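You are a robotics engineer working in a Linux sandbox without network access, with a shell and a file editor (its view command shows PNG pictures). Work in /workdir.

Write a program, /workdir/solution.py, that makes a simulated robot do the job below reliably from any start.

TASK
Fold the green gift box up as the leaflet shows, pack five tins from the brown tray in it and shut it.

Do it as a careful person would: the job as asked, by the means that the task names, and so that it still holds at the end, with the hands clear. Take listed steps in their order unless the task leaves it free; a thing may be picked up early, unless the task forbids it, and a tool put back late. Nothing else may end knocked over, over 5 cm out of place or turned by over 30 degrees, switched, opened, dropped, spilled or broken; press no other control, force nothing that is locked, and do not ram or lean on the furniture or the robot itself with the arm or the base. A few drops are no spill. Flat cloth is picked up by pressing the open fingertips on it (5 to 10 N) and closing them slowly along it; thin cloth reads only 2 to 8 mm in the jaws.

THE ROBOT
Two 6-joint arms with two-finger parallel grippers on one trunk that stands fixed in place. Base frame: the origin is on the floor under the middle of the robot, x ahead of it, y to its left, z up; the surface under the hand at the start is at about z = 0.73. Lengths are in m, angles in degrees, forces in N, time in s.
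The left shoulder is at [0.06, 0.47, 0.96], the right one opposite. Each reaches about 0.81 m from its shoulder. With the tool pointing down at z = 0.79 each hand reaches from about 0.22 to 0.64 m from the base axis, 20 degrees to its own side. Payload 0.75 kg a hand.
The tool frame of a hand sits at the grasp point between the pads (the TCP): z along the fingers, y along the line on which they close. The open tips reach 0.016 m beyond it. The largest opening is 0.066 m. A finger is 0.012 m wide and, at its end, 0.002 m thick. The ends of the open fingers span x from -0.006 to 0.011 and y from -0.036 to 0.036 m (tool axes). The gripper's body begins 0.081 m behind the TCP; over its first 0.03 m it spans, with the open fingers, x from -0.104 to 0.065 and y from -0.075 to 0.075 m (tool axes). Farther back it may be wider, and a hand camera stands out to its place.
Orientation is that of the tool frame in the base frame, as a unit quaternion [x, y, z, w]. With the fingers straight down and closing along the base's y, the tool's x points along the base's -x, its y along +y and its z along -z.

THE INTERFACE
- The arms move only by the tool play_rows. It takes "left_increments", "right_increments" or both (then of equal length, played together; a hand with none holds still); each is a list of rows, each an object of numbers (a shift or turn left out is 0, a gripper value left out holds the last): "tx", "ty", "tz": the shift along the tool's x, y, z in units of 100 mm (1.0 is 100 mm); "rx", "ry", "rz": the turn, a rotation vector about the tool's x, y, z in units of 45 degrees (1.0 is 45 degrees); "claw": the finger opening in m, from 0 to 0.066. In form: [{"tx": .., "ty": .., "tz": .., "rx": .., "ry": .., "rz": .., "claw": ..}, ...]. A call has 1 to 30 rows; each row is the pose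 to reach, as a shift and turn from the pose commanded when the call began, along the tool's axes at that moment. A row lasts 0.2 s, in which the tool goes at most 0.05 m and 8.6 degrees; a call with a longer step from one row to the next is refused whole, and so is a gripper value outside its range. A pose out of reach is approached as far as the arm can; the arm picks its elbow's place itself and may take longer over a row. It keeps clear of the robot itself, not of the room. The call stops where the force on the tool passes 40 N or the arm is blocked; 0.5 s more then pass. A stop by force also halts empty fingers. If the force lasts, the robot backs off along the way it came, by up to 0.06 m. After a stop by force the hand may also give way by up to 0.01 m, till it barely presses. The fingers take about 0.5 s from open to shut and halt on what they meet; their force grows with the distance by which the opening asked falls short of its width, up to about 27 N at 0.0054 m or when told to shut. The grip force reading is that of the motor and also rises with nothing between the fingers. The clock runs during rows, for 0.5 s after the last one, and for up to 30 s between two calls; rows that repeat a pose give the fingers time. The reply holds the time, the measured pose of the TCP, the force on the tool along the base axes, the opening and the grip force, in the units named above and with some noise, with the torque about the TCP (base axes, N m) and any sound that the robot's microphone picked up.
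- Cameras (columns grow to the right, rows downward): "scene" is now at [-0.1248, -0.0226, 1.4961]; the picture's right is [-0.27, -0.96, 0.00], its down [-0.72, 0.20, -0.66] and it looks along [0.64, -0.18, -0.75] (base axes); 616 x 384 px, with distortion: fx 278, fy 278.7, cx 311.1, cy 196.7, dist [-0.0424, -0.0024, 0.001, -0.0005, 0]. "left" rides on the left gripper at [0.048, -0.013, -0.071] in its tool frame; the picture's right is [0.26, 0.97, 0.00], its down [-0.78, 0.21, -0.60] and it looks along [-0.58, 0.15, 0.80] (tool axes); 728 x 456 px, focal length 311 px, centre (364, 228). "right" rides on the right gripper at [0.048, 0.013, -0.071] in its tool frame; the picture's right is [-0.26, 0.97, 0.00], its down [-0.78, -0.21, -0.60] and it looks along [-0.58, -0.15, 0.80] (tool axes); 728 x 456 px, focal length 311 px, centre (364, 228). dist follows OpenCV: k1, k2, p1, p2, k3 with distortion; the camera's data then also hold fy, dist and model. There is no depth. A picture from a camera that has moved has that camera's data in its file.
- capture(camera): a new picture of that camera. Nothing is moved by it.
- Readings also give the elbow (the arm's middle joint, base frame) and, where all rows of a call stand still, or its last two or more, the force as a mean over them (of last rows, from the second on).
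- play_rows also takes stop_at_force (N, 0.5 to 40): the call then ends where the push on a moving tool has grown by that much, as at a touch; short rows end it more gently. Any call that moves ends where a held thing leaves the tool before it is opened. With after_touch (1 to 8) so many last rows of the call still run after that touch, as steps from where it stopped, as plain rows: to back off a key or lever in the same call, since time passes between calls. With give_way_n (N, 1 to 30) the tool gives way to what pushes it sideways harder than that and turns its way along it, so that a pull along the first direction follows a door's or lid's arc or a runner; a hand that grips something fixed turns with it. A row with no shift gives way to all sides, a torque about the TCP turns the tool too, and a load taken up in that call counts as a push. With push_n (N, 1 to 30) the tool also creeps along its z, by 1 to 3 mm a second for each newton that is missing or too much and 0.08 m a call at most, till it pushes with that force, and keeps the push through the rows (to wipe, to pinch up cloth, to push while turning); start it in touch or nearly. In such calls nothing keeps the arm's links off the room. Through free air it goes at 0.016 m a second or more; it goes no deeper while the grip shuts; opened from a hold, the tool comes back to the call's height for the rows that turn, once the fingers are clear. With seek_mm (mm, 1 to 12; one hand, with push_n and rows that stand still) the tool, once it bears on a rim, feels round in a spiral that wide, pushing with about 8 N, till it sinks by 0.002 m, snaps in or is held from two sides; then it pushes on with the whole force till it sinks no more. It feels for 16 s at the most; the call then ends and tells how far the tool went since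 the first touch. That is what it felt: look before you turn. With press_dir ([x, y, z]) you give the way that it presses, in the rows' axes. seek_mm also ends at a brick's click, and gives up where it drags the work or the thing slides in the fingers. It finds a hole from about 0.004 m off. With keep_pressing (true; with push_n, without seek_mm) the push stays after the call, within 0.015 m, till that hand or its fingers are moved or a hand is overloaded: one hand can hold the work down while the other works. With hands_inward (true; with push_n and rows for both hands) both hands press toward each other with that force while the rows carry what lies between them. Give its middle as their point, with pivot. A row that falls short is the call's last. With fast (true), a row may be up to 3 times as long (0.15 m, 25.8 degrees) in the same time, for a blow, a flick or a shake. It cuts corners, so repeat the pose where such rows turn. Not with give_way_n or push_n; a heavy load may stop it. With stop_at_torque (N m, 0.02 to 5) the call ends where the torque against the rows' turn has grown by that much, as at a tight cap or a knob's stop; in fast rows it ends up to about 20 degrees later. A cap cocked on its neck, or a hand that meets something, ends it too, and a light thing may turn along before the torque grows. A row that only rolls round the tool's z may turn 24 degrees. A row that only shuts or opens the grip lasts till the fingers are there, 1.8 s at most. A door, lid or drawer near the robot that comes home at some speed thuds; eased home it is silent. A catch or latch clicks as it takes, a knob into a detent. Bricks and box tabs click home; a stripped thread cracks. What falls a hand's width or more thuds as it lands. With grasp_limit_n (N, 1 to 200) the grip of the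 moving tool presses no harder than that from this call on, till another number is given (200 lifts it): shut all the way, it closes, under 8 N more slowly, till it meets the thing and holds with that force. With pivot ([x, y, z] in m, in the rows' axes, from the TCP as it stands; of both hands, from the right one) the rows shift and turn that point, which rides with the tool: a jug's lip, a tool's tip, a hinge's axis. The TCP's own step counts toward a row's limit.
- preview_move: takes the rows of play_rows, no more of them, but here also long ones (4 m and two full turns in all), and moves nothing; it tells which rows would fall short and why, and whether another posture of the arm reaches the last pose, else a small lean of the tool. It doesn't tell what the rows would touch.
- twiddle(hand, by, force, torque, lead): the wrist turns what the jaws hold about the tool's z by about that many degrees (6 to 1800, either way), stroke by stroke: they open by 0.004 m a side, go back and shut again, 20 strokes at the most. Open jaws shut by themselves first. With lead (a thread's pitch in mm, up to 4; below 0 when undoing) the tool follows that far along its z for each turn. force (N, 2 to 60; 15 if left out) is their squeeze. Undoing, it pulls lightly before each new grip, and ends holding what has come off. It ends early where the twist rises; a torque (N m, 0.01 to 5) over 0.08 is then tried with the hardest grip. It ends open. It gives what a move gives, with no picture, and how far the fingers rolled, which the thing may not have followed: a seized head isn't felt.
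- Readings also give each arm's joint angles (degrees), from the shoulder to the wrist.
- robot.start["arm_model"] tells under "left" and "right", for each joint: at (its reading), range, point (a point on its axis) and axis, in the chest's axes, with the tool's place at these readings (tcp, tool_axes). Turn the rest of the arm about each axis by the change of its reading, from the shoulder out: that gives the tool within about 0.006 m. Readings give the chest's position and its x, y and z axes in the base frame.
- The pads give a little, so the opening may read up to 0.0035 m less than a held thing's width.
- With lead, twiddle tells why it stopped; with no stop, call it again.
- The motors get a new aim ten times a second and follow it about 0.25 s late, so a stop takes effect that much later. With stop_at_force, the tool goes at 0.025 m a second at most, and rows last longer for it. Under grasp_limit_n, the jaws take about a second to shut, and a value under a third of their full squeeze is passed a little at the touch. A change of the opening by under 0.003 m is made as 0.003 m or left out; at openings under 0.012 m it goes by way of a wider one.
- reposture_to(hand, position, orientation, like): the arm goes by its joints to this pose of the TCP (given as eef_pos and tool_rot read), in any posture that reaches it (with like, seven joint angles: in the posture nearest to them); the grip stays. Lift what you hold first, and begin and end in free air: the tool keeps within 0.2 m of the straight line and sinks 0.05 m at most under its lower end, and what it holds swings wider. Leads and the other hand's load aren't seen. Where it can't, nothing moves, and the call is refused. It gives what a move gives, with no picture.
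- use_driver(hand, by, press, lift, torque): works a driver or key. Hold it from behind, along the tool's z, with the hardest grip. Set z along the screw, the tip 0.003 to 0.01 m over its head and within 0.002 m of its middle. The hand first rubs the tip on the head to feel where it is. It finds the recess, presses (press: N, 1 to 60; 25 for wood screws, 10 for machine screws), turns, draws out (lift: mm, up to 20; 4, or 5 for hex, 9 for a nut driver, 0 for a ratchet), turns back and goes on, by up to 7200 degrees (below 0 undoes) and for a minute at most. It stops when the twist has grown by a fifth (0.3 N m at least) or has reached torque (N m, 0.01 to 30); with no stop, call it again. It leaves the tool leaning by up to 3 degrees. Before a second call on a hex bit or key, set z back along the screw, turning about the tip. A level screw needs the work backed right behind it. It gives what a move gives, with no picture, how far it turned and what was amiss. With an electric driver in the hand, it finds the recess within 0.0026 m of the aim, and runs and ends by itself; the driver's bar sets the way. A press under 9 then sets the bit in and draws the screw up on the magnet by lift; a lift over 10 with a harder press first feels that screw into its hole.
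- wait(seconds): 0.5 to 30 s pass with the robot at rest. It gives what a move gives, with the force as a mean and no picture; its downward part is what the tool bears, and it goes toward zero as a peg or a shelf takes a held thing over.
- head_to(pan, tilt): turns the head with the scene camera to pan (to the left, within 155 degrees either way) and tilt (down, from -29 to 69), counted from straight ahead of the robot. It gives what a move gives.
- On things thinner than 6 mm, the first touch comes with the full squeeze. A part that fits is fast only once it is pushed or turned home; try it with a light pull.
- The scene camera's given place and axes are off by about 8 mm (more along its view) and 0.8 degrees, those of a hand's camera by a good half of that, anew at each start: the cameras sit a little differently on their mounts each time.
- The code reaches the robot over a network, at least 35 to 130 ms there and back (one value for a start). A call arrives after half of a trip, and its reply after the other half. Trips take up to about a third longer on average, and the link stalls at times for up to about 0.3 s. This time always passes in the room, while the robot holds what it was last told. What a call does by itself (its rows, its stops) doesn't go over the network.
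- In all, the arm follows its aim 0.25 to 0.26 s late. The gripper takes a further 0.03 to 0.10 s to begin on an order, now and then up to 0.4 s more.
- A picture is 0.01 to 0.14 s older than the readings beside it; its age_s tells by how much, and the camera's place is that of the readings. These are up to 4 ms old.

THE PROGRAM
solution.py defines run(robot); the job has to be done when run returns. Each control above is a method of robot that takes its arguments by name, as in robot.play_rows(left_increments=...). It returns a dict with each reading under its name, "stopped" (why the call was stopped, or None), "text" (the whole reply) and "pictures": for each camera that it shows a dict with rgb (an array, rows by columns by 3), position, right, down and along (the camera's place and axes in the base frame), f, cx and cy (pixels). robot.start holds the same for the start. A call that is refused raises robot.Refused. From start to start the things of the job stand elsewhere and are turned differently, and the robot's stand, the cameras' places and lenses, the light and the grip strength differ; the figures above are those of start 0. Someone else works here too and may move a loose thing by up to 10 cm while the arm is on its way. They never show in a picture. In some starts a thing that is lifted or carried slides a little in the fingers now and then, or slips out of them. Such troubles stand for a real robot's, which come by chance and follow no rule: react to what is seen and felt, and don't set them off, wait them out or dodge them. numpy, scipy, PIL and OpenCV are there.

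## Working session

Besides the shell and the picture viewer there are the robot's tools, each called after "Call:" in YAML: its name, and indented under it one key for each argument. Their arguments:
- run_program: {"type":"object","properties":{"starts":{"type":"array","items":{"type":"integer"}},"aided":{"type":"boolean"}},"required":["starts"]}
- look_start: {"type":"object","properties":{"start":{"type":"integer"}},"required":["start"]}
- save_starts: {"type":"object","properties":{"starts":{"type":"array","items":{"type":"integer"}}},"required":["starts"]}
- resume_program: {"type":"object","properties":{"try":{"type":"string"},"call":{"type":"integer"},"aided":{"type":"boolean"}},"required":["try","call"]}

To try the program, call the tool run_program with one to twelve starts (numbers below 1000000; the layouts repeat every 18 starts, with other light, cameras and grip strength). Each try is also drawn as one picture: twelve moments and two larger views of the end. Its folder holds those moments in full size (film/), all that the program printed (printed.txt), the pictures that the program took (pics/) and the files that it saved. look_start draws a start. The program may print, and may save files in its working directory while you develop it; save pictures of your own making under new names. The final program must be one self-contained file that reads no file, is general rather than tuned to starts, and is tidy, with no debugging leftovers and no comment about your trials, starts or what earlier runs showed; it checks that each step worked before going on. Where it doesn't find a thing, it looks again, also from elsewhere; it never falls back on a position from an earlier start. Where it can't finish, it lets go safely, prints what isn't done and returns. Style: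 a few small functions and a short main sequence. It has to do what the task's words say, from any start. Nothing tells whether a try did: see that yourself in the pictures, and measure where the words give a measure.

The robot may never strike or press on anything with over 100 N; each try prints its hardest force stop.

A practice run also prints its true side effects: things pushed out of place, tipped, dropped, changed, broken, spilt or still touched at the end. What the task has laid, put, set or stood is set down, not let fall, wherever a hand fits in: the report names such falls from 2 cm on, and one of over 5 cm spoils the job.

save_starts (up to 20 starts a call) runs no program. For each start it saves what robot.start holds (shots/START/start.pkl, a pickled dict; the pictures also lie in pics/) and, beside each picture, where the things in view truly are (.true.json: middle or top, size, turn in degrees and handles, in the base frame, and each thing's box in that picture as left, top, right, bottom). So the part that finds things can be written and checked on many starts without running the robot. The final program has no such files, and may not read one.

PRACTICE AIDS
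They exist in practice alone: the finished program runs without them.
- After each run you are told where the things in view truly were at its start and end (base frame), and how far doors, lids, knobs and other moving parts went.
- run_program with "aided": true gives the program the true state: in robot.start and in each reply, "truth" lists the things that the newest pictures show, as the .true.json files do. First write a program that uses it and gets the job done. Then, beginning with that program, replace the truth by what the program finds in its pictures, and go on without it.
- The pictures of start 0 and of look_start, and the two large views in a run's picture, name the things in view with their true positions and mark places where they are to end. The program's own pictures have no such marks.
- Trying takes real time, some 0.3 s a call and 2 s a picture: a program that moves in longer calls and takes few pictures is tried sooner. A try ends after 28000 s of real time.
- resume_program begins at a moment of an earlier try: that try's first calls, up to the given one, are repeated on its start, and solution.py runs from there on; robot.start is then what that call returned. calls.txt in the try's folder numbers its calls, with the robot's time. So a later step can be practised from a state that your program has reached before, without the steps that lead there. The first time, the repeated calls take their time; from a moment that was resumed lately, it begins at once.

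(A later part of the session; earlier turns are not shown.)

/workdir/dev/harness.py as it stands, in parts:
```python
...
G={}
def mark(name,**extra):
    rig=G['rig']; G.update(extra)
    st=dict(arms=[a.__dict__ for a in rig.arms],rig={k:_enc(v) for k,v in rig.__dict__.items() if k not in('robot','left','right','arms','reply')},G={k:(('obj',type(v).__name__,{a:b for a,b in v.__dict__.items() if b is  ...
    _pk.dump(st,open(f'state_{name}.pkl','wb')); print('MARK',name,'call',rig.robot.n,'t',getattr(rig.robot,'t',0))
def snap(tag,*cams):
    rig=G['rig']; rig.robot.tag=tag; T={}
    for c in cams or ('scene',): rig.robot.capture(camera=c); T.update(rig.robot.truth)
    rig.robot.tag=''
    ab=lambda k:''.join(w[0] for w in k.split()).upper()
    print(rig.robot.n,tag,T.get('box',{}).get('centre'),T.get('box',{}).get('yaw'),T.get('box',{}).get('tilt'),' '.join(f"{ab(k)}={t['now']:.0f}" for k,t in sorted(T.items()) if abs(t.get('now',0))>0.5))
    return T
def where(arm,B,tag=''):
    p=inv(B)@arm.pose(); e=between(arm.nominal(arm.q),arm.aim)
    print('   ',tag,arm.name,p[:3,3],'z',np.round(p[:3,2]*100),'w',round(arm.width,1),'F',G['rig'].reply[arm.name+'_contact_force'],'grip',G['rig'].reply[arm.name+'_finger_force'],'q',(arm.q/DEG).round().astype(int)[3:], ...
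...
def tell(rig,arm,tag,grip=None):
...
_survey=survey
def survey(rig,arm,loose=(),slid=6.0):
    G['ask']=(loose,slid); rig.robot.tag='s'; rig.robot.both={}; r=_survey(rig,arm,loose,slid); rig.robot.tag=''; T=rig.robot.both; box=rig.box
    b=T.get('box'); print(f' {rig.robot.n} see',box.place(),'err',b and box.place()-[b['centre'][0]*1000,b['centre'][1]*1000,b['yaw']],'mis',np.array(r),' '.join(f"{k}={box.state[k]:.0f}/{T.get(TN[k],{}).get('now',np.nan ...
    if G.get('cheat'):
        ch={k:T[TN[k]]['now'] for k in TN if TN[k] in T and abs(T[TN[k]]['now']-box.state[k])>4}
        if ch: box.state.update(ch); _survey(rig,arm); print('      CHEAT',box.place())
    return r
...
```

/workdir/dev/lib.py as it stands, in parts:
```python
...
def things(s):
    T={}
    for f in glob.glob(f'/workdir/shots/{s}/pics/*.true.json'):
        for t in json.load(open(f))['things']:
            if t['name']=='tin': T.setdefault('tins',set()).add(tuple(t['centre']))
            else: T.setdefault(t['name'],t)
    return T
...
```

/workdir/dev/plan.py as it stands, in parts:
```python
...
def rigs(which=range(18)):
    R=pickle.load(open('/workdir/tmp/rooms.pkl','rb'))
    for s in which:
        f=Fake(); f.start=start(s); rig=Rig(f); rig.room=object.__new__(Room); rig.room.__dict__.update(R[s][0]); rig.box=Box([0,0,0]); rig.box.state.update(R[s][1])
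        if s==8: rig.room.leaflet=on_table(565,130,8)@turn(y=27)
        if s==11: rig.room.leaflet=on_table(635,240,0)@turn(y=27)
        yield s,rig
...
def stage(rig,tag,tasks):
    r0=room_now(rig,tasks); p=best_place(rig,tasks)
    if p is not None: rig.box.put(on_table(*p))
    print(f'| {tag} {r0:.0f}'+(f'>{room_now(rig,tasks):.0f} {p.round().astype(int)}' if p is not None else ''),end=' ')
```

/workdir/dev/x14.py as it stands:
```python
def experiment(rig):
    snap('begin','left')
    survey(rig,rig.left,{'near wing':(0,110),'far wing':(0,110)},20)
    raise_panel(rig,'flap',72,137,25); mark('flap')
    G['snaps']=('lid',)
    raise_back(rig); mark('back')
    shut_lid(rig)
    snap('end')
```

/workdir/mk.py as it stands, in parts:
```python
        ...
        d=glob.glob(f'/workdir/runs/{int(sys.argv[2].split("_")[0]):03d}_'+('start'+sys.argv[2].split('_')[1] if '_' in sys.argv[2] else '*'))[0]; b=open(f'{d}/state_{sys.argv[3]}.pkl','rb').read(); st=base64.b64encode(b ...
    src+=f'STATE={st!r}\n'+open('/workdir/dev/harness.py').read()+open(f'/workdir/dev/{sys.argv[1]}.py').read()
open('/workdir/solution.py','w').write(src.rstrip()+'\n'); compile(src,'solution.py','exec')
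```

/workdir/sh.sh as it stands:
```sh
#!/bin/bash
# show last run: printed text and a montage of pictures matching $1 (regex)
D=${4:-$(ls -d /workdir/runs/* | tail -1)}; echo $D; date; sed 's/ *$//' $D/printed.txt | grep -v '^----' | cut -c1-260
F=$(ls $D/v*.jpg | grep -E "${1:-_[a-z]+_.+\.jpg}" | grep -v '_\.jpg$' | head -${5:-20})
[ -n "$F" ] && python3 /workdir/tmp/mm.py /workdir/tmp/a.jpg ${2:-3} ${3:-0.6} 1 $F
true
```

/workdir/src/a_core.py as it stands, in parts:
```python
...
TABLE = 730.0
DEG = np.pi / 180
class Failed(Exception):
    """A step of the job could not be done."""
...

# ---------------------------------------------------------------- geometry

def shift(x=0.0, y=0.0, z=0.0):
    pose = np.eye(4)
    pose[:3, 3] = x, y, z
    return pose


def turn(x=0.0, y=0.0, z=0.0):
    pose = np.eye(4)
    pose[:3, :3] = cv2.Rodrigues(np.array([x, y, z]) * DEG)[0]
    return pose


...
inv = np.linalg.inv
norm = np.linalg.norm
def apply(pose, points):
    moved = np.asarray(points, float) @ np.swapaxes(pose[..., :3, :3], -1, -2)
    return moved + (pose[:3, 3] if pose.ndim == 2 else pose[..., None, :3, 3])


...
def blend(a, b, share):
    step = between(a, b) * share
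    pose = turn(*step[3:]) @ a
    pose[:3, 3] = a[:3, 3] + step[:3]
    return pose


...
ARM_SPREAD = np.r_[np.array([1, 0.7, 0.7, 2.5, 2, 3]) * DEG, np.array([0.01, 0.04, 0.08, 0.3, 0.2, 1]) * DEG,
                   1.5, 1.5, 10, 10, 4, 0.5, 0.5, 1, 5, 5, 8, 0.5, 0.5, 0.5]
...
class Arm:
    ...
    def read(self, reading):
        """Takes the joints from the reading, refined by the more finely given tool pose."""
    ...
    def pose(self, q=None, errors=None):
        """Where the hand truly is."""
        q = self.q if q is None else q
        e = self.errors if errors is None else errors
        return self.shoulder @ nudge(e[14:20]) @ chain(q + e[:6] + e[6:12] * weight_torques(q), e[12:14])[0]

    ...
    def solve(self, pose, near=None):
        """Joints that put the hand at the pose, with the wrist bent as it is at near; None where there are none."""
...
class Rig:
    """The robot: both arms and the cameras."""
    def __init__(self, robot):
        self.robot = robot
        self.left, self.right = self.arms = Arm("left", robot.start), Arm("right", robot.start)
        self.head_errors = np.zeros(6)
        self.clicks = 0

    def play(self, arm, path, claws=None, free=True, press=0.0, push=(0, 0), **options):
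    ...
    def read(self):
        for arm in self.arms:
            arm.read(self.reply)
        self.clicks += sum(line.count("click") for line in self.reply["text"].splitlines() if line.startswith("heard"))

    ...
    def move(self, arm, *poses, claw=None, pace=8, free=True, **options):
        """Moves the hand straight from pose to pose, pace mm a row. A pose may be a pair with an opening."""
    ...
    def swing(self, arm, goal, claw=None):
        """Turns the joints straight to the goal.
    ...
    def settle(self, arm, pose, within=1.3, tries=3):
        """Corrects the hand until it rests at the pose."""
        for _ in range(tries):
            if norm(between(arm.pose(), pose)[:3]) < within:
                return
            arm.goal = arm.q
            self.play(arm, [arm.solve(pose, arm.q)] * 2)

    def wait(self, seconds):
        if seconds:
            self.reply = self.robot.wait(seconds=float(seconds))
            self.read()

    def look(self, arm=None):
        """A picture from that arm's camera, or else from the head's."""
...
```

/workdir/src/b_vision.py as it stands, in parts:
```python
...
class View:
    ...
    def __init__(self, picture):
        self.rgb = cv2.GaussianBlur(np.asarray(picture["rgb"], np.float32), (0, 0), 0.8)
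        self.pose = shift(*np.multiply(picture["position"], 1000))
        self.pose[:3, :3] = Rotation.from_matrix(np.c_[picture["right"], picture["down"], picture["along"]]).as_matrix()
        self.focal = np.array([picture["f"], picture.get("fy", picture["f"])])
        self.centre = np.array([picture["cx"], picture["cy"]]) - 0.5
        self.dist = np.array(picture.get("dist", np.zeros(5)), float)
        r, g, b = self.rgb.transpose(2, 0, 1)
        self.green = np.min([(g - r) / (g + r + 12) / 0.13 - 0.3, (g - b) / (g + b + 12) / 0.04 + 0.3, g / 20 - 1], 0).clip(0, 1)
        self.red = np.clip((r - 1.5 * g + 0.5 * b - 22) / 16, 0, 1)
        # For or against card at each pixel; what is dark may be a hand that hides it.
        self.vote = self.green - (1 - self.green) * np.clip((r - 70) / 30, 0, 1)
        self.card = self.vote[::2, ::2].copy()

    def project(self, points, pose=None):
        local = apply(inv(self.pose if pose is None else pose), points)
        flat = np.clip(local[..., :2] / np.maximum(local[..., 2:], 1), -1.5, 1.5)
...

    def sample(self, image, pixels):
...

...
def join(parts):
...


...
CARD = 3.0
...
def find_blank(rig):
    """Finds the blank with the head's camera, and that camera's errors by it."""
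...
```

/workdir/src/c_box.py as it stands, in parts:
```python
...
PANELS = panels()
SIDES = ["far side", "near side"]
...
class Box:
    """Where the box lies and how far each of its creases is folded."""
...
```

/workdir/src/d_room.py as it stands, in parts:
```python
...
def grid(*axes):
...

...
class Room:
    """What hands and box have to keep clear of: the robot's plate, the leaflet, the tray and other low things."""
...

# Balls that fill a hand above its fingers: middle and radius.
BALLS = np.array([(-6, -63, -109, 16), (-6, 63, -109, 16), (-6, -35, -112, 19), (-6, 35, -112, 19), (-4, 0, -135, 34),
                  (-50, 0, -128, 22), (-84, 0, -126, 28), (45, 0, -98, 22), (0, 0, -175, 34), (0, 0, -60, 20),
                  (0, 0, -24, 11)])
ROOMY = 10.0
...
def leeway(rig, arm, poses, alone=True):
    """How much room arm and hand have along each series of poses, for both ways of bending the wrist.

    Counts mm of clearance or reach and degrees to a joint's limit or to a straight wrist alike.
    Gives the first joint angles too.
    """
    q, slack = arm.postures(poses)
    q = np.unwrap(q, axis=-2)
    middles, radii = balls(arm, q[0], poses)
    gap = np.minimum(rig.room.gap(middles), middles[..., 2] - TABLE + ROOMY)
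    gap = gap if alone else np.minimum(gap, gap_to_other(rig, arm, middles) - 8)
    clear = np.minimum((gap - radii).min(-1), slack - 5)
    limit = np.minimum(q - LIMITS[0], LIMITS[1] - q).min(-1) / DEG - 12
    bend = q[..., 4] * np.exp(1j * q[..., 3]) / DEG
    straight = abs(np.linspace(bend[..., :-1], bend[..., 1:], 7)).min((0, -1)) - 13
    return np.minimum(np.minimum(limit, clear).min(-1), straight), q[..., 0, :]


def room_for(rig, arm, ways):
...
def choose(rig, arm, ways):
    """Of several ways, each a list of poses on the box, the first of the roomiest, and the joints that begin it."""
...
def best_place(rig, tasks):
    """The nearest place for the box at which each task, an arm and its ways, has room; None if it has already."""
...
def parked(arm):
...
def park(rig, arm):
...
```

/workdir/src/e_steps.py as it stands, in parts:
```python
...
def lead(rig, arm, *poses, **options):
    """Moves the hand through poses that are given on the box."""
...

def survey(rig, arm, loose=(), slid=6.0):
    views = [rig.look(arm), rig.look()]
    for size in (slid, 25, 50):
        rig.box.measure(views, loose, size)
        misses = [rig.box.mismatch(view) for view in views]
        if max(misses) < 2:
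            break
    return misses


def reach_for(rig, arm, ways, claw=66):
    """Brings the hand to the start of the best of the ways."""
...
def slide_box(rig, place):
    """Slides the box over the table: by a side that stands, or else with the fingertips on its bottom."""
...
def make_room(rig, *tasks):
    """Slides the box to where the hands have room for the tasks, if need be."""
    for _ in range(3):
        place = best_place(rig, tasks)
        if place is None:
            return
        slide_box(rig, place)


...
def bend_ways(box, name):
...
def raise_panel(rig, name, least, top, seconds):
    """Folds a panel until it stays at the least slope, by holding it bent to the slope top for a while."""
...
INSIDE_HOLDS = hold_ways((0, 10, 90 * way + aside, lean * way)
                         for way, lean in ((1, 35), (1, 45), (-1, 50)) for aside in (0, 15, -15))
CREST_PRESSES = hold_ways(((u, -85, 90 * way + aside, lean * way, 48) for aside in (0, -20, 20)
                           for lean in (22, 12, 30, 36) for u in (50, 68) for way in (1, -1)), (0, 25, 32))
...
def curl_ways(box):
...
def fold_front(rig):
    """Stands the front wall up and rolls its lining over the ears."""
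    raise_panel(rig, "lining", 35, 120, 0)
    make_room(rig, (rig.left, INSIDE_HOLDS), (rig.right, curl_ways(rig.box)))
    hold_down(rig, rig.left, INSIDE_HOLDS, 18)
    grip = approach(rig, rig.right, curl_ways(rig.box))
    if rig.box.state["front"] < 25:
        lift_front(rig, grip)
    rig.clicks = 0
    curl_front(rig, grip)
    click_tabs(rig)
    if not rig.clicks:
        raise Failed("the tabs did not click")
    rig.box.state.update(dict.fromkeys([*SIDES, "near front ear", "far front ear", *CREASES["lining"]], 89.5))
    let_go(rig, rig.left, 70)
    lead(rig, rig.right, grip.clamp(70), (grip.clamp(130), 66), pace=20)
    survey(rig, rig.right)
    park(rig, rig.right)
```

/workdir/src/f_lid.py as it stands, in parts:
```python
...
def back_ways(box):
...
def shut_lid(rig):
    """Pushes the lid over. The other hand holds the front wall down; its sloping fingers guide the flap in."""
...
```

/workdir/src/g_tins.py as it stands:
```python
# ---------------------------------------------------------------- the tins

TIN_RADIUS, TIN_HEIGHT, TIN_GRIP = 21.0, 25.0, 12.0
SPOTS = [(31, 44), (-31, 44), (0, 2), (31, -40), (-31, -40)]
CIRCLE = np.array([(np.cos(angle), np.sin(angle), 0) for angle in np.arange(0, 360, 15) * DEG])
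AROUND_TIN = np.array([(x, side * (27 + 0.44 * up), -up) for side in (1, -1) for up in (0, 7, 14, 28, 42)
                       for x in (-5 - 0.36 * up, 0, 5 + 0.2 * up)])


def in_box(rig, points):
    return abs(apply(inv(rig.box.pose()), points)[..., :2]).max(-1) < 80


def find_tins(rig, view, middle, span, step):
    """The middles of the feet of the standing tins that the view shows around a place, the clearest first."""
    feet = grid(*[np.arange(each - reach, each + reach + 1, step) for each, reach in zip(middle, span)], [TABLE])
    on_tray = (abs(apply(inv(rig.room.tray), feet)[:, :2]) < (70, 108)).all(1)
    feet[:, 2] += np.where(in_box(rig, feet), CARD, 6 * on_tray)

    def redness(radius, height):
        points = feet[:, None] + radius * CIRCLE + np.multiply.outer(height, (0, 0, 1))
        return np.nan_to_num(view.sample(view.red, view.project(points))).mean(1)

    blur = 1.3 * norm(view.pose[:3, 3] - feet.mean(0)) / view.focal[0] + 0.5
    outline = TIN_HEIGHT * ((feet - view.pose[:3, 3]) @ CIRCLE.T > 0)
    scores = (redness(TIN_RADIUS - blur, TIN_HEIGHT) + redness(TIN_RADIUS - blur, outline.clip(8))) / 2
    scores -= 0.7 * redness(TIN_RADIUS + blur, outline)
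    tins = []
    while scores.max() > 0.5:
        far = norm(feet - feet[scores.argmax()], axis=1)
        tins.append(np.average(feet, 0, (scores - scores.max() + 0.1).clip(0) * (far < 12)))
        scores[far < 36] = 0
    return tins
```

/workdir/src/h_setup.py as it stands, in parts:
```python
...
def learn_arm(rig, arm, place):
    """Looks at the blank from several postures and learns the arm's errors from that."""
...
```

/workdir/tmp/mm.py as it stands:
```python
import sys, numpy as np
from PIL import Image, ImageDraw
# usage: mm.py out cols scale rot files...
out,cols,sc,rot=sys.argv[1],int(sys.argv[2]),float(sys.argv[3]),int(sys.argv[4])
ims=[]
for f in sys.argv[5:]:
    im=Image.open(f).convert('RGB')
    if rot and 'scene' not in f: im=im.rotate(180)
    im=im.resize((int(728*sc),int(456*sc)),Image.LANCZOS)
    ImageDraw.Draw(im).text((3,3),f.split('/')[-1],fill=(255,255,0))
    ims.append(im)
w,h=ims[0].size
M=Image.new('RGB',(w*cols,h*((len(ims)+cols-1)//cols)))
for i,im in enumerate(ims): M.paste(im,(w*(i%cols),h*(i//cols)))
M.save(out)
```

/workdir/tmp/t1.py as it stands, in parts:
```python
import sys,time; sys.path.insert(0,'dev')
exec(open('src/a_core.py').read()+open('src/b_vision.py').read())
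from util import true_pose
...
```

```bash
cd /workdir && mkdir -p old/src5 && cp src/* old/src5/ && python3 - <<'E'
import re
def sub(f,a,b):
    s=open(f).read(); assert s.count(a)==1,(f,a,s.count(a)); open(f,'w').write(s.replace(a,b))
sub('src/b_vision.py',"""        # For or against card at each pixel; what is dark may be a hand that hides it.
        self.vote = self.green - (1 - self.green) * np.clip((r - 70) / 30, 0, 1)
""","""        # For or against card at each pixel; a dark hand or a red tin may hide it.
        self.vote = self.green - (1 - self.green) * np.clip((r - 70) / 30, 0, 1) * (1 - cv2.dilate(self.red, None, iterations=2))
""")
sub('src/d_room.py',"""# Balls that fill a hand above its fingers: middle and radius.
BALLS = np.array([(-6, -63, -109, 16), (-6, 63, -109, 16), (-6, -35, -112, 19), (-6, 35, -112, 19), (-4, 0, -135, 34),
                  (-50, 0, -128, 22), (-84, 0, -126, 28), (45, 0, -98, 22), (0, 0, -175, 34), (0, 0, -60, 20),
                  (0, 0, -24, 11)])""","""# Balls that fill a hand, the first its fingers: middle and radius.
BALLS = np.array([(0, 0, -24, 11), (0, 0, -60, 20), (-6, -63, -109, 16), (-6, 63, -109, 16), (-6, -35, -112, 19),
                  (-6, 35, -112, 19), (-4, 0, -135, 34), (-50, 0, -128, 22), (-84, 0, -126, 28), (45, 0, -98, 22),
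                  (0, 0, -175, 34)])""")
sub('src/d_room.py',"""    gap = gap if alone else""","""    gap[..., 0] = np.inf
    gap = gap if alone else""")
sub('src/e_steps.py',"make_room(rig, (rig.left, INSIDE_HOLDS), (rig.right, curl_ways(rig.box)))","make_room(rig, (rig.left, INSIDE_HOLDS), (rig.left, CREST_PRESSES), (rig.right, curl_ways(rig.box)))")
open('src/g_tins.py','w').write('''

# ---------------------------------------------------------------- the tins

TIN_RADIUS, TIN_HEIGHT = 21.0, 25.0
SPOTS = np.array([(31, 44, CARD), (-31, 44, CARD), (0, 2, CARD), (31, -40, CARD), (-31, -40, CARD)])
CIRCLE = np.array([(np.cos(angle), np.sin(angle), 0) for angle in np.arange(0, 360, 15) * DEG])
OPEN_FINGERS = np.array([(x, side * (27 + 0.44 * up), -up) for side in (1, -1) for up in (0, 7, 14, 28, 42)
                         for x in (-5 - 0.36 * up, 0, 5 + 0.2 * up)])


def in_box(rig, points):
    return abs(apply(inv(rig.box.pose()), points)[..., :2]).max(-1) < 80


def find_tins(rig, view, middle, span, step):
    """The middles of the feet of the standing tins that the view shows around a place, the clearest first."""
    feet = grid(*[np.arange(each - reach, each + reach + 1, step) for each, reach in zip(middle, span)], [TABLE])
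    on_tray = (abs(apply(inv(rig.room.tray), feet)[:, :2]) < (70, 108)).all(1)
    feet[:, 2] += np.where(in_box(rig, feet), CARD, 6 * on_tray)

    def redness(radius, height):
        points = feet[:, None] + radius * CIRCLE + np.multiply.outer(height, (0, 0, 1))
        return np.nan_to_num(view.sample(view.red, view.project(points))).mean(1)

    pixel = norm(view.pose[:3, 3] - feet.mean(0)) / view.focal[0]
    inner, outer = TIN_RADIUS - 0.8 * pixel - 0.7, TIN_RADIUS + 2 * pixel + 0.7
    outline = TIN_HEIGHT * ((feet - view.pose[:3, 3]) @ CIRCLE.T > 0)
    scores = (redness(inner, TIN_HEIGHT) + redness(inner, outline.clip(8))) / 2 - 0.7 * redness(outer, outline)
    tins = []
    while scores.max() > 0.5:
        far = norm(feet - feet[scores.argmax()], axis=1)
        tins.append(np.average(feet, 0, (scores - scores.max() + 0.1).clip(0) * (far < 12)))
        scores[far < 36] = 0
    return np.reshape(tins, (-1, 3))


def look_for_tins(rig):
    """All five tins, on the box. The head turns if they do not all show."""
    for aside in (0, -20, 20):
        turn_head(rig, aside)
        view = rig.look()
        survey(rig, views=[view])
        tins = find_tins(rig, view, (420, 0), (240, 520), 4)
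        if len(tins) >= 5:
            return apply(inv(rig.box.pose()), tins[:5])
    raise Failed("not all five tins are to be seen")


def astride(foot, yaw, lean, height=0.0):
    return shift(*foot) @ shift(z=19 + height) @ turn(z=yaw) @ turn(y=180 + lean) @ shift(z=7)


def tin_yaws(rig, foot, lean, others):
    """The yaws at which the open fingers fit around a tin, between the others and the walls."""
    yaws = np.arange(0, 360, 15)
    points = apply(np.array([astride(foot, yaw, lean) for yaw in yaws]), OPEN_FINGERS)
    beside = norm(points[..., None, :2] - others[:, :2], axis=-1).min(-1) - TIN_RADIUS
    gaps = np.minimum(np.maximum(beside, points[..., 2] - foot[2] - TIN_HEIGHT), rig.box.gap(apply(rig.box.pose(), points)))
    return yaws[gaps.min(1) >= min(5, gaps.min(1).max() - 1)]


def carry_ways(rig, tin, spot, others):
    """Ways to take a tin and set it down, with the hand leaning alike throughout."""
    ways = {}
    for lean in (0, 15, -15, 27, -27, 36, -36):
        for first, last in product(tin_yaws(rig, tin, lean, others)[::2], tin_yaws(rig, spot, lean, others)):
            if np.cos((last - first) * DEG) > 0:
                taken, up, over = astride(tin, first, lean), astride(tin, first, lean, 60), astride(spot, last, lean, 63)
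                ways[first, last, lean] = [taken @ shift(z=-75), taken, up, blend(up, over, 0.5), over, astride(spot, last, lean)]
    return ways


def free_spot(packed):
    """The next of the planned places, or else the one farthest from the tins in the box."""
    spots = np.vstack([SPOTS, grid(*[np.linspace(-44, 44, 12)] * 2, [CARD])])
    gaps = norm(spots[:, None, :2] - packed[:, :2], axis=-1).min(1, initial=99)
    return spots[np.where((gaps > 47) & (np.arange(len(spots)) < len(SPOTS)), 999, gaps).argmax()]


def take_tin(rig, arm, tin, yaw, lean):
    """Looks at the tin from close by, grips it and lifts it."""
    seen = find_tins(rig, rig.look(arm), apply(rig.box.pose(), tin)[:2], (22, 22), 1)
    if not len(seen):
        raise Failed("the tin is no longer there")
    print('   tin', tin, apply(inv(rig.box.pose()), seen[0]), seen[0])
    tin = apply(inv(rig.box.pose()), seen[0])
    lead(rig, arm, astride(tin, yaw, lean, 22), claw=62, pace=18)
    rig.settle(arm, rig.box.pose() @ astride(tin, yaw, lean, 22), within=3)
    lead(rig, arm, astride(tin, yaw, lean))
    rig.settle(arm, rig.box.pose() @ astride(tin, yaw, lean), within=2)
    lead(rig, arm, astride(tin, yaw, lean), claw=0, free=False)
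    tell(rig, arm, 'tin')
    if abs(arm.width - 2 * TIN_RADIUS + 1.5) > 4:
        raise Failed("the tin is not between the fingers")
    lead(rig, arm, astride(tin, yaw, lean, 60), pace=15, free=False)


def put_tin(rig, arm, spot, yaw, lean):
    """Carries the tin over the box, makes sure of the box's place and sets the tin down."""
    lead(rig, arm, astride(spot, yaw, lean, 63), pace=22, free=False)
    survey(rig, arm)
    lead(rig, arm, astride(spot, yaw, lean, 63), astride(spot, yaw, lean, 32), pace=15, free=False)
    rig.settle(arm, rig.box.pose() @ astride(spot, yaw, lean, 32), within=3)
    lead(rig, arm, astride(spot, yaw, lean, 4), free=False)
    lead(rig, arm, *[astride(spot, yaw, lean)] * 2, press=3)
    tell(rig, arm, 'put')


def pack_tins(rig):
    for _ in range(14):
        for arm in rig.arms:
            park(rig, arm)
        tins = look_for_tins(rig)
        packed = abs(tins[:, :2]).max(1) < 62
        print(' tins', tins[:, :2].round().tolist())
        if packed.all():
            return
        index, spot = (norm(tins, axis=1) + 1e4 * packed).argmin(), free_spot(tins[packed])
        ways = carry_ways(rig, tins[index], spot, np.delete(tins, index, 0))
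        arm = max(rig.arms[::-1], key=lambda arm: min(ROOMY, room_for(rig, arm, ways)))
        if room_for(rig, arm, ways) < 3 and make_room(rig, (rig.right, {way[1:]: ways[way][-2:] for way in ways})):
            continue
        first, last, lean = reach_for(rig, arm, ways)
        with attempt():
            take_tin(rig, arm, tins[index], first, lean)
            put_tin(rig, arm, spot, last, lean)
        rig.move(arm, arm.pose(), claw=max(arm.width + 9, 51), free=False)
        rig.move(arm, shift(z=TABLE + 110 - arm.pose()[2, 3]) @ arm.pose(), pace=18, free=False)
    raise Failed("not all tins are in the box")
''')
s=open('src/h_setup.py').read()
s+='''

def turn_head(rig, aside=0):
    if rig.aside != aside:
        rig.robot.head_to(pan=12 + aside, tilt=52)
        rig.aside = aside
        rig.wait(0.5)


def look_for_blank(rig):
    for aside in (0, 20, -20, 45, -45):
        turn_head(rig, aside)
        place = find_blank(rig)
        if place is not None:
            return place
    raise Failed("the flat box is not to be seen")


def get_ready(rig):
    """Finds the blank and what stands around it, and learns the errors of arms and cameras."""
    for arm in rig.arms:
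        rig.swing(arm, arm.solve(parked(arm)))
    place = look_for_blank(rig)
    for arm in rig.arms:
        for _ in range(3):
            found = learn_arm(rig, arm, place)
            print(arm.name, found, (arm.errors / ARM_SPREAD).round(1))
            rig.swing(arm, arm.solve(parked(arm)))
            before, place = place, look_for_blank(rig)
            if norm(place - before) < 3 and sum(found[1:]) > 300:
                break
            arm.errors *= 0
        else:
            raise Failed(f"the {arm.name} hand's camera does not find the flat box")
    rig.box = Box(place)
    rig.room = Room(rig.look(), rig.box)


# ---------------------------------------------------------------- the job

def raise_sides(rig):
    for name in sorted(SIDES, key=lambda name: -room_for(rig, rig.left, bend_ways(rig.box, name))):
        raise_panel(rig, name, 77, 137, 25)


def raise_wings(rig):
    for name in ("far wing", "near wing"):
        raise_panel(rig, name, 86, 160, 25)


def raise_flap(rig):
    raise_panel(rig, "flap", 72, 137, 25)


STEPS = [(get_ready, "finding the box"), (raise_sides, "raising the sides"), (fold_ears, "turning the ears in"),
         (fold_front, "locking the front wall"), (raise_wings, "raising the lid's wings"),
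         (raise_flap, "raising the lid's flap"), (raise_back, "raising the back wall"),
         (pack_tins, "packing the tins"), (shut_lid, "shutting the lid")]


def run(robot):
    rig = Rig(robot)
    for number, (step, _) in enumerate(STEPS):
        try:
            step(rig)
        except (Failed, robot.Refused) as why:
            print(f"Stopped: {why}. Not done:", ", ".join(name for _, name in STEPS[number:]))
            return
'''
open('src/h_setup.py','w').write(s)
sub('src/a_core.py',"        self.clicks = 0\n","        self.aside = None\n        self.clicks = 0\n")
sub('src/a_core.py','''# ---------------------------------------------------------------- geometry
''','''def attempt():
    """For a step whose outcome is looked at afterwards."""
    return suppress(Failed)


# ---------------------------------------------------------------- geometry
''')
sub('src/e_steps.py','''def survey(rig, arm, loose=(), slid=6.0):
    views = [rig.look(arm), rig.look()]''','''def survey(rig, arm=None, loose=(), slid=6.0, views=None):
    views = views or [rig.look(arm), rig.look()]''')
sub('src/e_steps.py','''    """Slides the box to where the hands have room for the tasks, if need be."""
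    for _ in range(3):
        place = best_place(rig, tasks)
        if place is None:
            return
        slide_box(rig, place)
''','''    """Slides the box to where the hands have room for the tasks, if need be. Tells whether it did."""
    for slides in range(3):
        place = best_place(rig, tasks)
        if place is None:
            return slides > 0
        slide_box(rig, place)
    return True
''')
sub('dev/harness.py',"def survey(rig,arm,loose=(),slid=6.0):","def survey(rig,arm=None,loose=(),slid=6.0,views=None):")
sub('dev/harness.py',"rig.robot.both={}; r=_survey(rig,arm,loose,slid);","rig.robot.both=dict(rig.robot.truth) if views else {}; r=_survey(rig,arm,loose,slid,views);")
s=open('dev/harness.py').read()
s+='''import contextlib as _cl
@_cl.contextmanager
def attempt():
    try: yield
    except Failed as e: print('ATTEMPT FAILED',G['rig'].robot.n,e)
'''
open('dev/harness.py','w').write(s)
open('dev/x15.py','w').write('''def experiment(rig):
    rig.aside=0
    snap('begin','left')
    G['snaps']=('tin','put')
    pack_tins(rig); mark('tins')
    G['snaps']=()
    shut_lid(rig)
    for a in rig.arms: park(rig,a)
    snap('end'); rig.wait(30); rig.wait(30); snap('end')
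''')
E
cat > tmp/t10.py <<'E'
exec(open('/workdir/dev/plan.py').read())
for s,rig in rigs(map(int,sys.argv[1:])):
    t=time.time(); print(s,end=' '); B=rig.box; L,R=rig.arms
    for a in rig.arms: a.q=a.solve(parked(a))
    B.state.update({n:88 for n in PANELS if n not in('bottom','back','lid')})
    stage(rig,'back',[(R,BOTTOM_HOLDS),(L,back_ways(B))]); B.state['back']=26
    W=np.array(sorted(things(s)['tins']))*1000; W[:,2]=736
    for k in range(7):
        tins=apply(inv(B.pose()),W); packed=abs(tins[:,:2]).max(1)<62
        if packed.all(): break
        index,spot=(norm(tins,axis=1)+1e4*packed).argmin(),free_spot(tins[packed])
        ways=carry_ways(rig,tins[index],spot,np.delete(tins,index,0))
        arm=max(rig.arms[::-1],key=lambda arm:min(ROOMY,room_for(rig,arm,ways)))
        r=room_for(rig,arm,ways)
        if r<3:
            p=B.pose(); stage(rig,'slide',[(R,{way[1:]:ways[way][-2:] for way in ways})])
            if abs(p-B.pose()).max()>0: W[packed]=apply(B.pose(),tins[packed]); continue
        try: w,q=choose(rig,arm,ways)
        except Failed as e: w=e
        print(arm.name[0],round(r),np.array(w),end=' '); W[index]=apply(B.pose(),spot)
    print(round(time.time()-t))
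E
(python3 -W ignore tmp/t10.py 0 1 2 3 4 5 6 7 8 > tmp/o1 & python3 -W ignore tmp/t10.py 9 10 11 12 13 14 15 16 17 > tmp/o2; wait; cat tmp/o1 tmp/o2); python3 mk.py x15 51 back
```

```text
0 | back -46>13 [332  59  -5] r 4 [120  60 -36] r 7 [ 90  90 -36] r 10 [ 90  75 -27] r 13 [120  90 -27] r 15 [ 90  75 -15] 2
1 | back -131>12 [315  78   2] l 5 [300   0 -36] r 5 [ 90  90 -36] r 9 [ 90  75 -27] r 11 [ 90  75 -27] r 15 [ 60  90 -27] 2
2 | back -73>14 [323  50 -15] r 6 [330 270  36] r 6 [120  90 -27] r 12 [  0 285  27] r 12 [120  90 -15] r 15 [120  75 -15] 2
3 | back 7 | slide -5>10 [315  23 -22] r 10 [195 240  36] r 10 [120  90 -27] r 12 [ 90  90 -15] r 17 [ 90  90 -15] r 18 [120  75 -15] 2
4 | back -125>12 [315  78   7] l 3 [120 195  36] r 5 [ 90  90 -36] r 8 [300 255  27] r 10 [ 90  75 -27] r 14 [ 90  75 -15] 2
5 | back -168>4 [315 125  25] l 8 [285   0 -15] l 9 [75  0 36] | slide -0 r 0 [ 60  75 -36] l 5 [270 315 -36] r 4 [ 60  90 -36] 2
6 | back 0>17 [315  23 -18] r 9 [120  75 -27] r 10 [120  90 -27] r 15 [  0 285  27] r 17 [120  90 -15] r 18 [150  75 -15] 2
7 | back -115>7 [315 107   5] l 9 [300   0 -27] l 5 [105  90  36] r 6 [285 255  36] r 6 [ 90  75 -27] r 10 [ 30  90 -27] 2
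8 | back -3>17 [315  23 -18] r 9 [120  75 -27] r 10 [120  90 -27] r 15 [  0 285  27] r 17 [120  90 -15] r 18 [150  75 -15] 2
9 | back -77>5 [315 125  15] l 12 [300   0 -27] l 7 [270 180 -36] | slide 2 r 2 [240 255  36] | slide -0>8 [319 125  -8] r 8 [330 270  36] r 9 [120  90 -27] 2
10 | back -12>17 [319  32 -15] r 7 [120  75 -27] r 9 [ 90  90 -27] r 13 [  0 285  27] r 15 [ 60  90 -15] r 17 [ 90  75 -15] 2
11 | back -133>11 [323  78  12] | slide 1 l 2 [300   0 -36] r 5 [  0  30 -36] r 9 [ 60  75 -36] r 6 [ 30  75 -27] r 13 [ 30  75 -15] 3
12 | back -60>6 [349  96  -3] l 6 [135 180  36] l 6 [90 90 36] r 6 [300 255  36] r 7 [ 90  75 -27] r 11 [ 90  90 -27] 2
13 | back -12>17 [315  23 -18] r 9 [ 90  75 -27] r 10 [ 90  90 -27] r 15 [  0 285  15] r 12 [ 30  90 -15] r 19 [ 60  75 -15] 2
14 | back 4 | slide -8>9 [315  23  -5] r 9 [150 225  36] r 11 [ 90  90 -27] r 14 [  0 285  27] r 15 [ 90  90 -15] r 19 [  0 285  15] 2
15 | back -14>17 [315  23 -18] r 9 [120  75 -27] r 10 [120  90 -27] r 15 [  0 285  15] r 17 [120  90 -15] r 19 [120  75 -15] 2
16 | back -1>15 [319  50  -8] r 6 [120  60 -36] r 7 [330 270  27] r 12 [ 90  75 -27] r 14 [120  90 -15] r 16 [ 90  75 -15] 2
17 | back -152>16 [315  41 -13] r 8 [120  90 -36] r 8 [ 90  90 -27] r 13 [ 90  90 -27] r 14 [120  90 -15] r 17 [120  75 -15] 2
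resume 051_start15 597
```

Call:
resume_program:
  try: "051_start15"
  call: 597
  aided: true

```text
start 15: the program ran to its end; ended at 1282 s after 153 calls; force stops 1, the hardest at 41 N; side effects: tea box roll is still touched; tea box lid is still touched; tea box flap is still touched; picture: runs/052_start15/film.png
truly, at the start (base frame, m): green gift box middle [0.392, 0.157, 0.731], turned -4.0 degrees; tin middle [0.371, -0.242, 0.749], turned 58.0 degrees; green gift box inside top [0.392, 0.159, 0.733], turned -4.0 degrees; tin middle [0.374, -0.171, 0.749], turned 83.0 degrees; tin middle [0.435, -0.209, 0.749], turned 33.0 degrees; tin middle [0.311, -0.203, 0.749], turned 108.0 degrees; tin middle [0.432, -0.281, 0.749], turned 8.0 degrees; brown tray middle [0.388, -0.216, 0.737], turned 58.0 degrees; green gift box front wall middle [0.383, 0.041, 0.731], turned to -0.0 degrees (shut 90.0, open 0.0); green gift box wall top middle [0.381, 0.012, 0.731], turned to -0.0 degrees (shut 90.0, open 0.0); green gift box left front ear middle [0.272, 0.048, 0.731], turned to -0.0 degrees (shut 90.0, open 0.0); green gift box inner wall middle [0.379, -0.015, 0.731], turned to 0.0 degrees (shut 90.0, open 0.0); green gift box left side middle [0.28, 0.165, 0.731], turned to 0.0 degrees (shut 90.0, open 0.0); green gift box right front ear middle [0.495, 0.032, 0.731], turned to -0.0 degrees (shut 90.0, open 0.0); green gift box right side middle [0.503, 0.149, 0.731], turned to 0.0 degrees (shut 90.0, open 0.0); green gift box back wall middle [0.4, 0.274, 0.731], turned to -0.0 degrees (shut 90.0, open 0.0)
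truly, at the end (base frame, m): green gift box middle [0.319, 0.026, 0.731], turned -23.0 degrees; tin middle [0.364, 0.057, 0.745], turned 173.0 degrees; green gift box inside top [0.32, 0.027, 0.733], turned -23.0 degrees; tin middle [0.306, 0.077, 0.745], turned 78.0 degrees; tin middle [0.319, 0.026, 0.745], turned 2.0 degrees; tin middle [0.33, -0.024, 0.745], turned 27.0 degrees; tin middle [0.273, 0.0, 0.745], turned -24.0 degrees; green gift box wall top middle [0.285, -0.055, 0.782], turned to 84.1 degrees (shut 90.0, open 0.0); green gift box lid flap middle [0.29, -0.043, 0.829], turned to 96.0 degrees (shut 90.0, open 0.0); green gift box inner wall middle [0.286, -0.052, 0.758], turned to 95.0 degrees (shut 90.0, open 0.0); green gift box front wall middle [0.284, -0.059, 0.757], turned to 89.8 degrees (shut 90.0, open 0.0); green gift box lid middle [0.324, 0.036, 0.815], turned to 66.5 degrees (shut 90.0, open 0.0); green gift box left lid wing middle [0.244, 0.058, 0.799], turned to 89.8 degrees (shut 90.0, open 0.0); green gift box left front ear middle [0.232, -0.033, 0.757], turned to 89.6 degrees (shut 90.0, open 0.0); green gift box right lid wing middle [0.395, -0.005, 0.799], turned to 89.3 degrees (shut 90.0, open 0.0); green gift box right side middle [0.399, -0.008, 0.757], turned to 89.0 degrees (shut 90.0, open 0.0)
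truly, parts that move: green gift box front wall turns from 90 (shut) to 0 (open) degrees: -0 at the start, -0 to 90.6 on the way, 89.8 at the end; green gift box wall top turns from 90 (shut) to 0 (open) degrees: -0 at the start, -0 to 84.2 on the way, 84.1 at the end; green gift box left front ear turns from 90 (shut) to 0 (open) degrees: -0 at the start, -0 to 90.9 on the way, 89.6 at the end; green gift box inner wall turns from 90 (shut) to 0 (open) degrees: 0 at the start, 0 to 95.6 on the way, 95 at the end; green gift box left side turns from 90 (shut) to 0 (open) degrees: 0 at the start, 0 to 89 on the way, 89 at the end; green gift box right front ear turns from 90 (shut) to 0 (open) degrees: -0 at the start, -0 to 90.9 on the way, 89.6 at the end; green gift box right side turns from 90 (shut) to 0 (open) degrees: 0 at the start, 0 to 89 on the way, 89 at the end; green gift box back wall turns from 90 (shut) to 0 (open) degrees: -0 at the start, -0.1 to 71.9 on the way, 27.2 at the end
                                                                                                                                                                                                                                                                                                                                                                                                                                                                                                                                                                                                                                                                                                                                                                                                                                                                                                                                                                                                                                                                                                                                                                                                                                                                                                                                                                                                                                          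                                                                                                                                                                                                                                                                                                                                                                                                                                                                                                                                                                                                                                                                                                                                                                                                                                                                                                                                                                                                                                                                                                                                                        .
```

```bash
cd /workdir && ./sh.sh '_(tin|put|end)' 4 0.5
```

```text
/workdir/runs/052_start15
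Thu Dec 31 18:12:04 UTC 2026
598 begin [0.424, 0.061, 0.731] -4.0 0 FW=90 IW=96 LBE=84 LLW=90 LS=89 L=-1 LF=81 RS=89 WT=84
 601 see [422.4  59.9  -2.9] err [-1.6 -1.1  1.1] mis [0.4]
 tins [[-97.0, -270.0], [-35.0, -234.0], [-33.0, -305.0], [29.0, -269.0], [28.0, -341.0]]
SLIDE [422.4  59.9  -2.9] -> [315.   23.  -22.5]
 choose left 34  room 21.0 [-0. 62. 46.]
 604 see [421.7  59.3  -3.2] err [-2.3 -1.7  0.8] mis [0.1 0.3] near front ear=86/90
  605 in     [[-3.7, 32.0], [13.0, 32.5]] w 16.7 g 0.1 F [ 2 -2  4]
 611 see [315.2  22.  -22.3] err [-2.8 -3.   0.7] mis [0.1 0.2]
 613 see [316.2  23.4 -22.2] err [-1.8 -1.6  0.8] mis [0.2]
 tins [[82.0, -213.0], [129.0, -159.0], [154.0, -224.0], [201.0, -170.0], [223.0, -238.0]]
 choose right 452 (np.int64(150), np.int64(240), 36) room 10.0 [-33.  75. -49.]
   tin [ 129.1 -158.7    6. ] [ 127.3 -157.9    6. ] [ 374.3 -170.9  736. ]
  624 tin    [143, -139, 25, 2, 3, 5] w 40.3 g 30.4 F [ 0 -5 12] nfe=91
 628 see [315.   23.1 -22.7] err [-3.  -1.9  0.3] mis [0.1 0.2]
  634 put    [13, 60, 27, -2, 3, 11] w 40.3 g 31.1 F [ -6 -12  22]
 638 see [316.6  24.4 -21.9] err [-2.4 -1.6  1.1] mis [0.2]
 tins [[81.0, -215.0], [199.0, -172.0], [152.0, -226.0], [222.0, -241.0], [30.0, 46.0]]
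 choose right 392 (np.int64(120), np.int64(90), -27) room 10.0 [  44.   38. -106.]
   tin [  81.4 -214.9    6. ] [  80.8 -216.     6. ] [ 311.  -206.1  736. ]
  648 tin    [93, -200, 20, -4, 3, 1] w 40.3 g 30.6 F [2 1 0]
 652 see [316.4  24.6 -22.2] err [-2.6 -1.4  0.8] mis [2.8 0.3] far back ear=91/84
      CHEAT [315.9  23.9 -22.2]
  658 put    [-11, 47, 16, 0, 0, 0] w 40.3 g 31.1 F [ -5 -12   8] back=27 fbe=84
 662 see [317.2  24.1 -21.8] err [-1.8 -1.9  1.2] mis [0.2] lid=3/-1
 tins [[198.0, -172.0], [151.0, -227.0], [221.0, -241.0], [-32.0, 43.0], [30.0, 46.0]]
 choose right 58 (np.int64(120), np.int64(90), -15) room 11.0 [ 18.  52. -83.]
   tin [ 198.2 -172.4    6. ] [ 196.2 -173.2    6. ] [ 434.9 -209.6  736. ]
  674 tin    [209, -159, 19, -3, 3, 1] w 40.4 g 31.7 F [-5 -2  5] fbe=84
 678 see [316.2  25.1 -22.3] err [-2.8 -0.9  0.7] mis [0.1 0.3] far back ear=88/84
  683 put    [-20, 4, 15, 0, 0, 0] w 40.4 g 31.0 F [-3 -7  7] fbe=84
 687 see [316.8  24.5 -22. ] err [-2.2 -1.5  1. ] mis [0.2]
 tins [[152.0, -227.0], [222.0, -240.0], [-31.0, 42.0], [-1.0, -0.0], [31.0, 46.0]]
 choose right 82 (np.int64(120), np.int64(90), -15) room 17.0 [ 21.  45. -86.]
   tin [ 151.7 -226.8    6. ] [ 151.2 -227.3    6. ] [ 372.  -242.9  736. ]
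  695 tin    [168, -214, 20, 0, 2, 2] w 40.6 g 30.7 F [7 3 0] fbe=84
 699 see [315.8  24.2 -22.3] err [-3.2 -1.8  0.7] mis [1.4 0.3] far back ear=87/84
  704 put    [51, -38, 16, -1, 0, 1] w 40.6 g 31.4 F [ -5 -10  12] fbe=84
 708 see [316.6  24.2 -21.9] err [-2.4 -1.8  1.1] mis [0.2]
 tins [[220.0, -240.0], [-1.0, -0.0], [-31.0, 43.0], [29.0, -42.0], [31.0, 47.0]]
 choose right 54 (np.int64(120), np.int64(90), -15) room 18.0 [ 19.  51. -93.]
   tin [ 220.4 -240.2    6. ] [ 222.  -240.1    6. ] [ 432.9 -281.5  736. ]
  720 tin    [235, -226, 18, -4, 2, 0] w 40.6 g 31.0 F [-1  0  1] fbe=84
 724 see [316.3  24.6 -22.3] err [-2.7 -1.4  0.7] mis [0.3 0.3]
  729 put    [-51, -38, 15, 0, 1, 0] w 40.6 g 31.0 F [0 0 9]
 733 see [317.5  26.4 -22.2] err [-1.5  0.4  0.8] mis [0.2] flap=85/81
 tins [[-31.0, 40.0], [29.0, -44.0], [-31.0, -43.0], [-1.0, -3.0], [31.0, 45.0]]
MARK tins call 733 t 1248.5
 choose right 33 (35, -84, 105, -42, 50) room 10.0 [ 64.  26. -90.]
 736 see [317.3  26.6 -22.4] err [-1.7  0.6  0.6] mis [0.1 0.2] front=106/89 near front ear=85/90 far back ear=88/84
      CHEAT [317.2  26.1 -22.3]
  741 rim    [42, -82, 56, -3, 0, 0] w 19.9 g 0.2 F [-2 -4 14]
 choose left 2 (-30, 90, 22) room 20.0 [-24.  64. -65.]
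  746 lid    [-22, -27, 134, 3, 3, -1] w 9.4 g 0.0 F [-5  9  1]
  747 lid    [-21, -35, 123, 4, 4, 0] w 9.5 g 0.1 F [-4 12  2]
  748 lid    [-20, -42, 112, 5, 4, 1] w 9.5 g 0.1 F [-5 11  3]
  749 lid    [-18, -44, 109, 6, 7, 10] w 11.0 g 5.2 F [-8 22 20]
EXC run:1646 > experiment:1707 > shut_lid:1363 > lead:948 > move:300 > _traced:1632 > play:262 > check:279 <run_path>.Failed: the left arm: stopped in row 2 (left hand): the force on the tool passed its limit at 41 N (the readings are from after the stop); the
                                                                                                                                                                                                                                                                    
```

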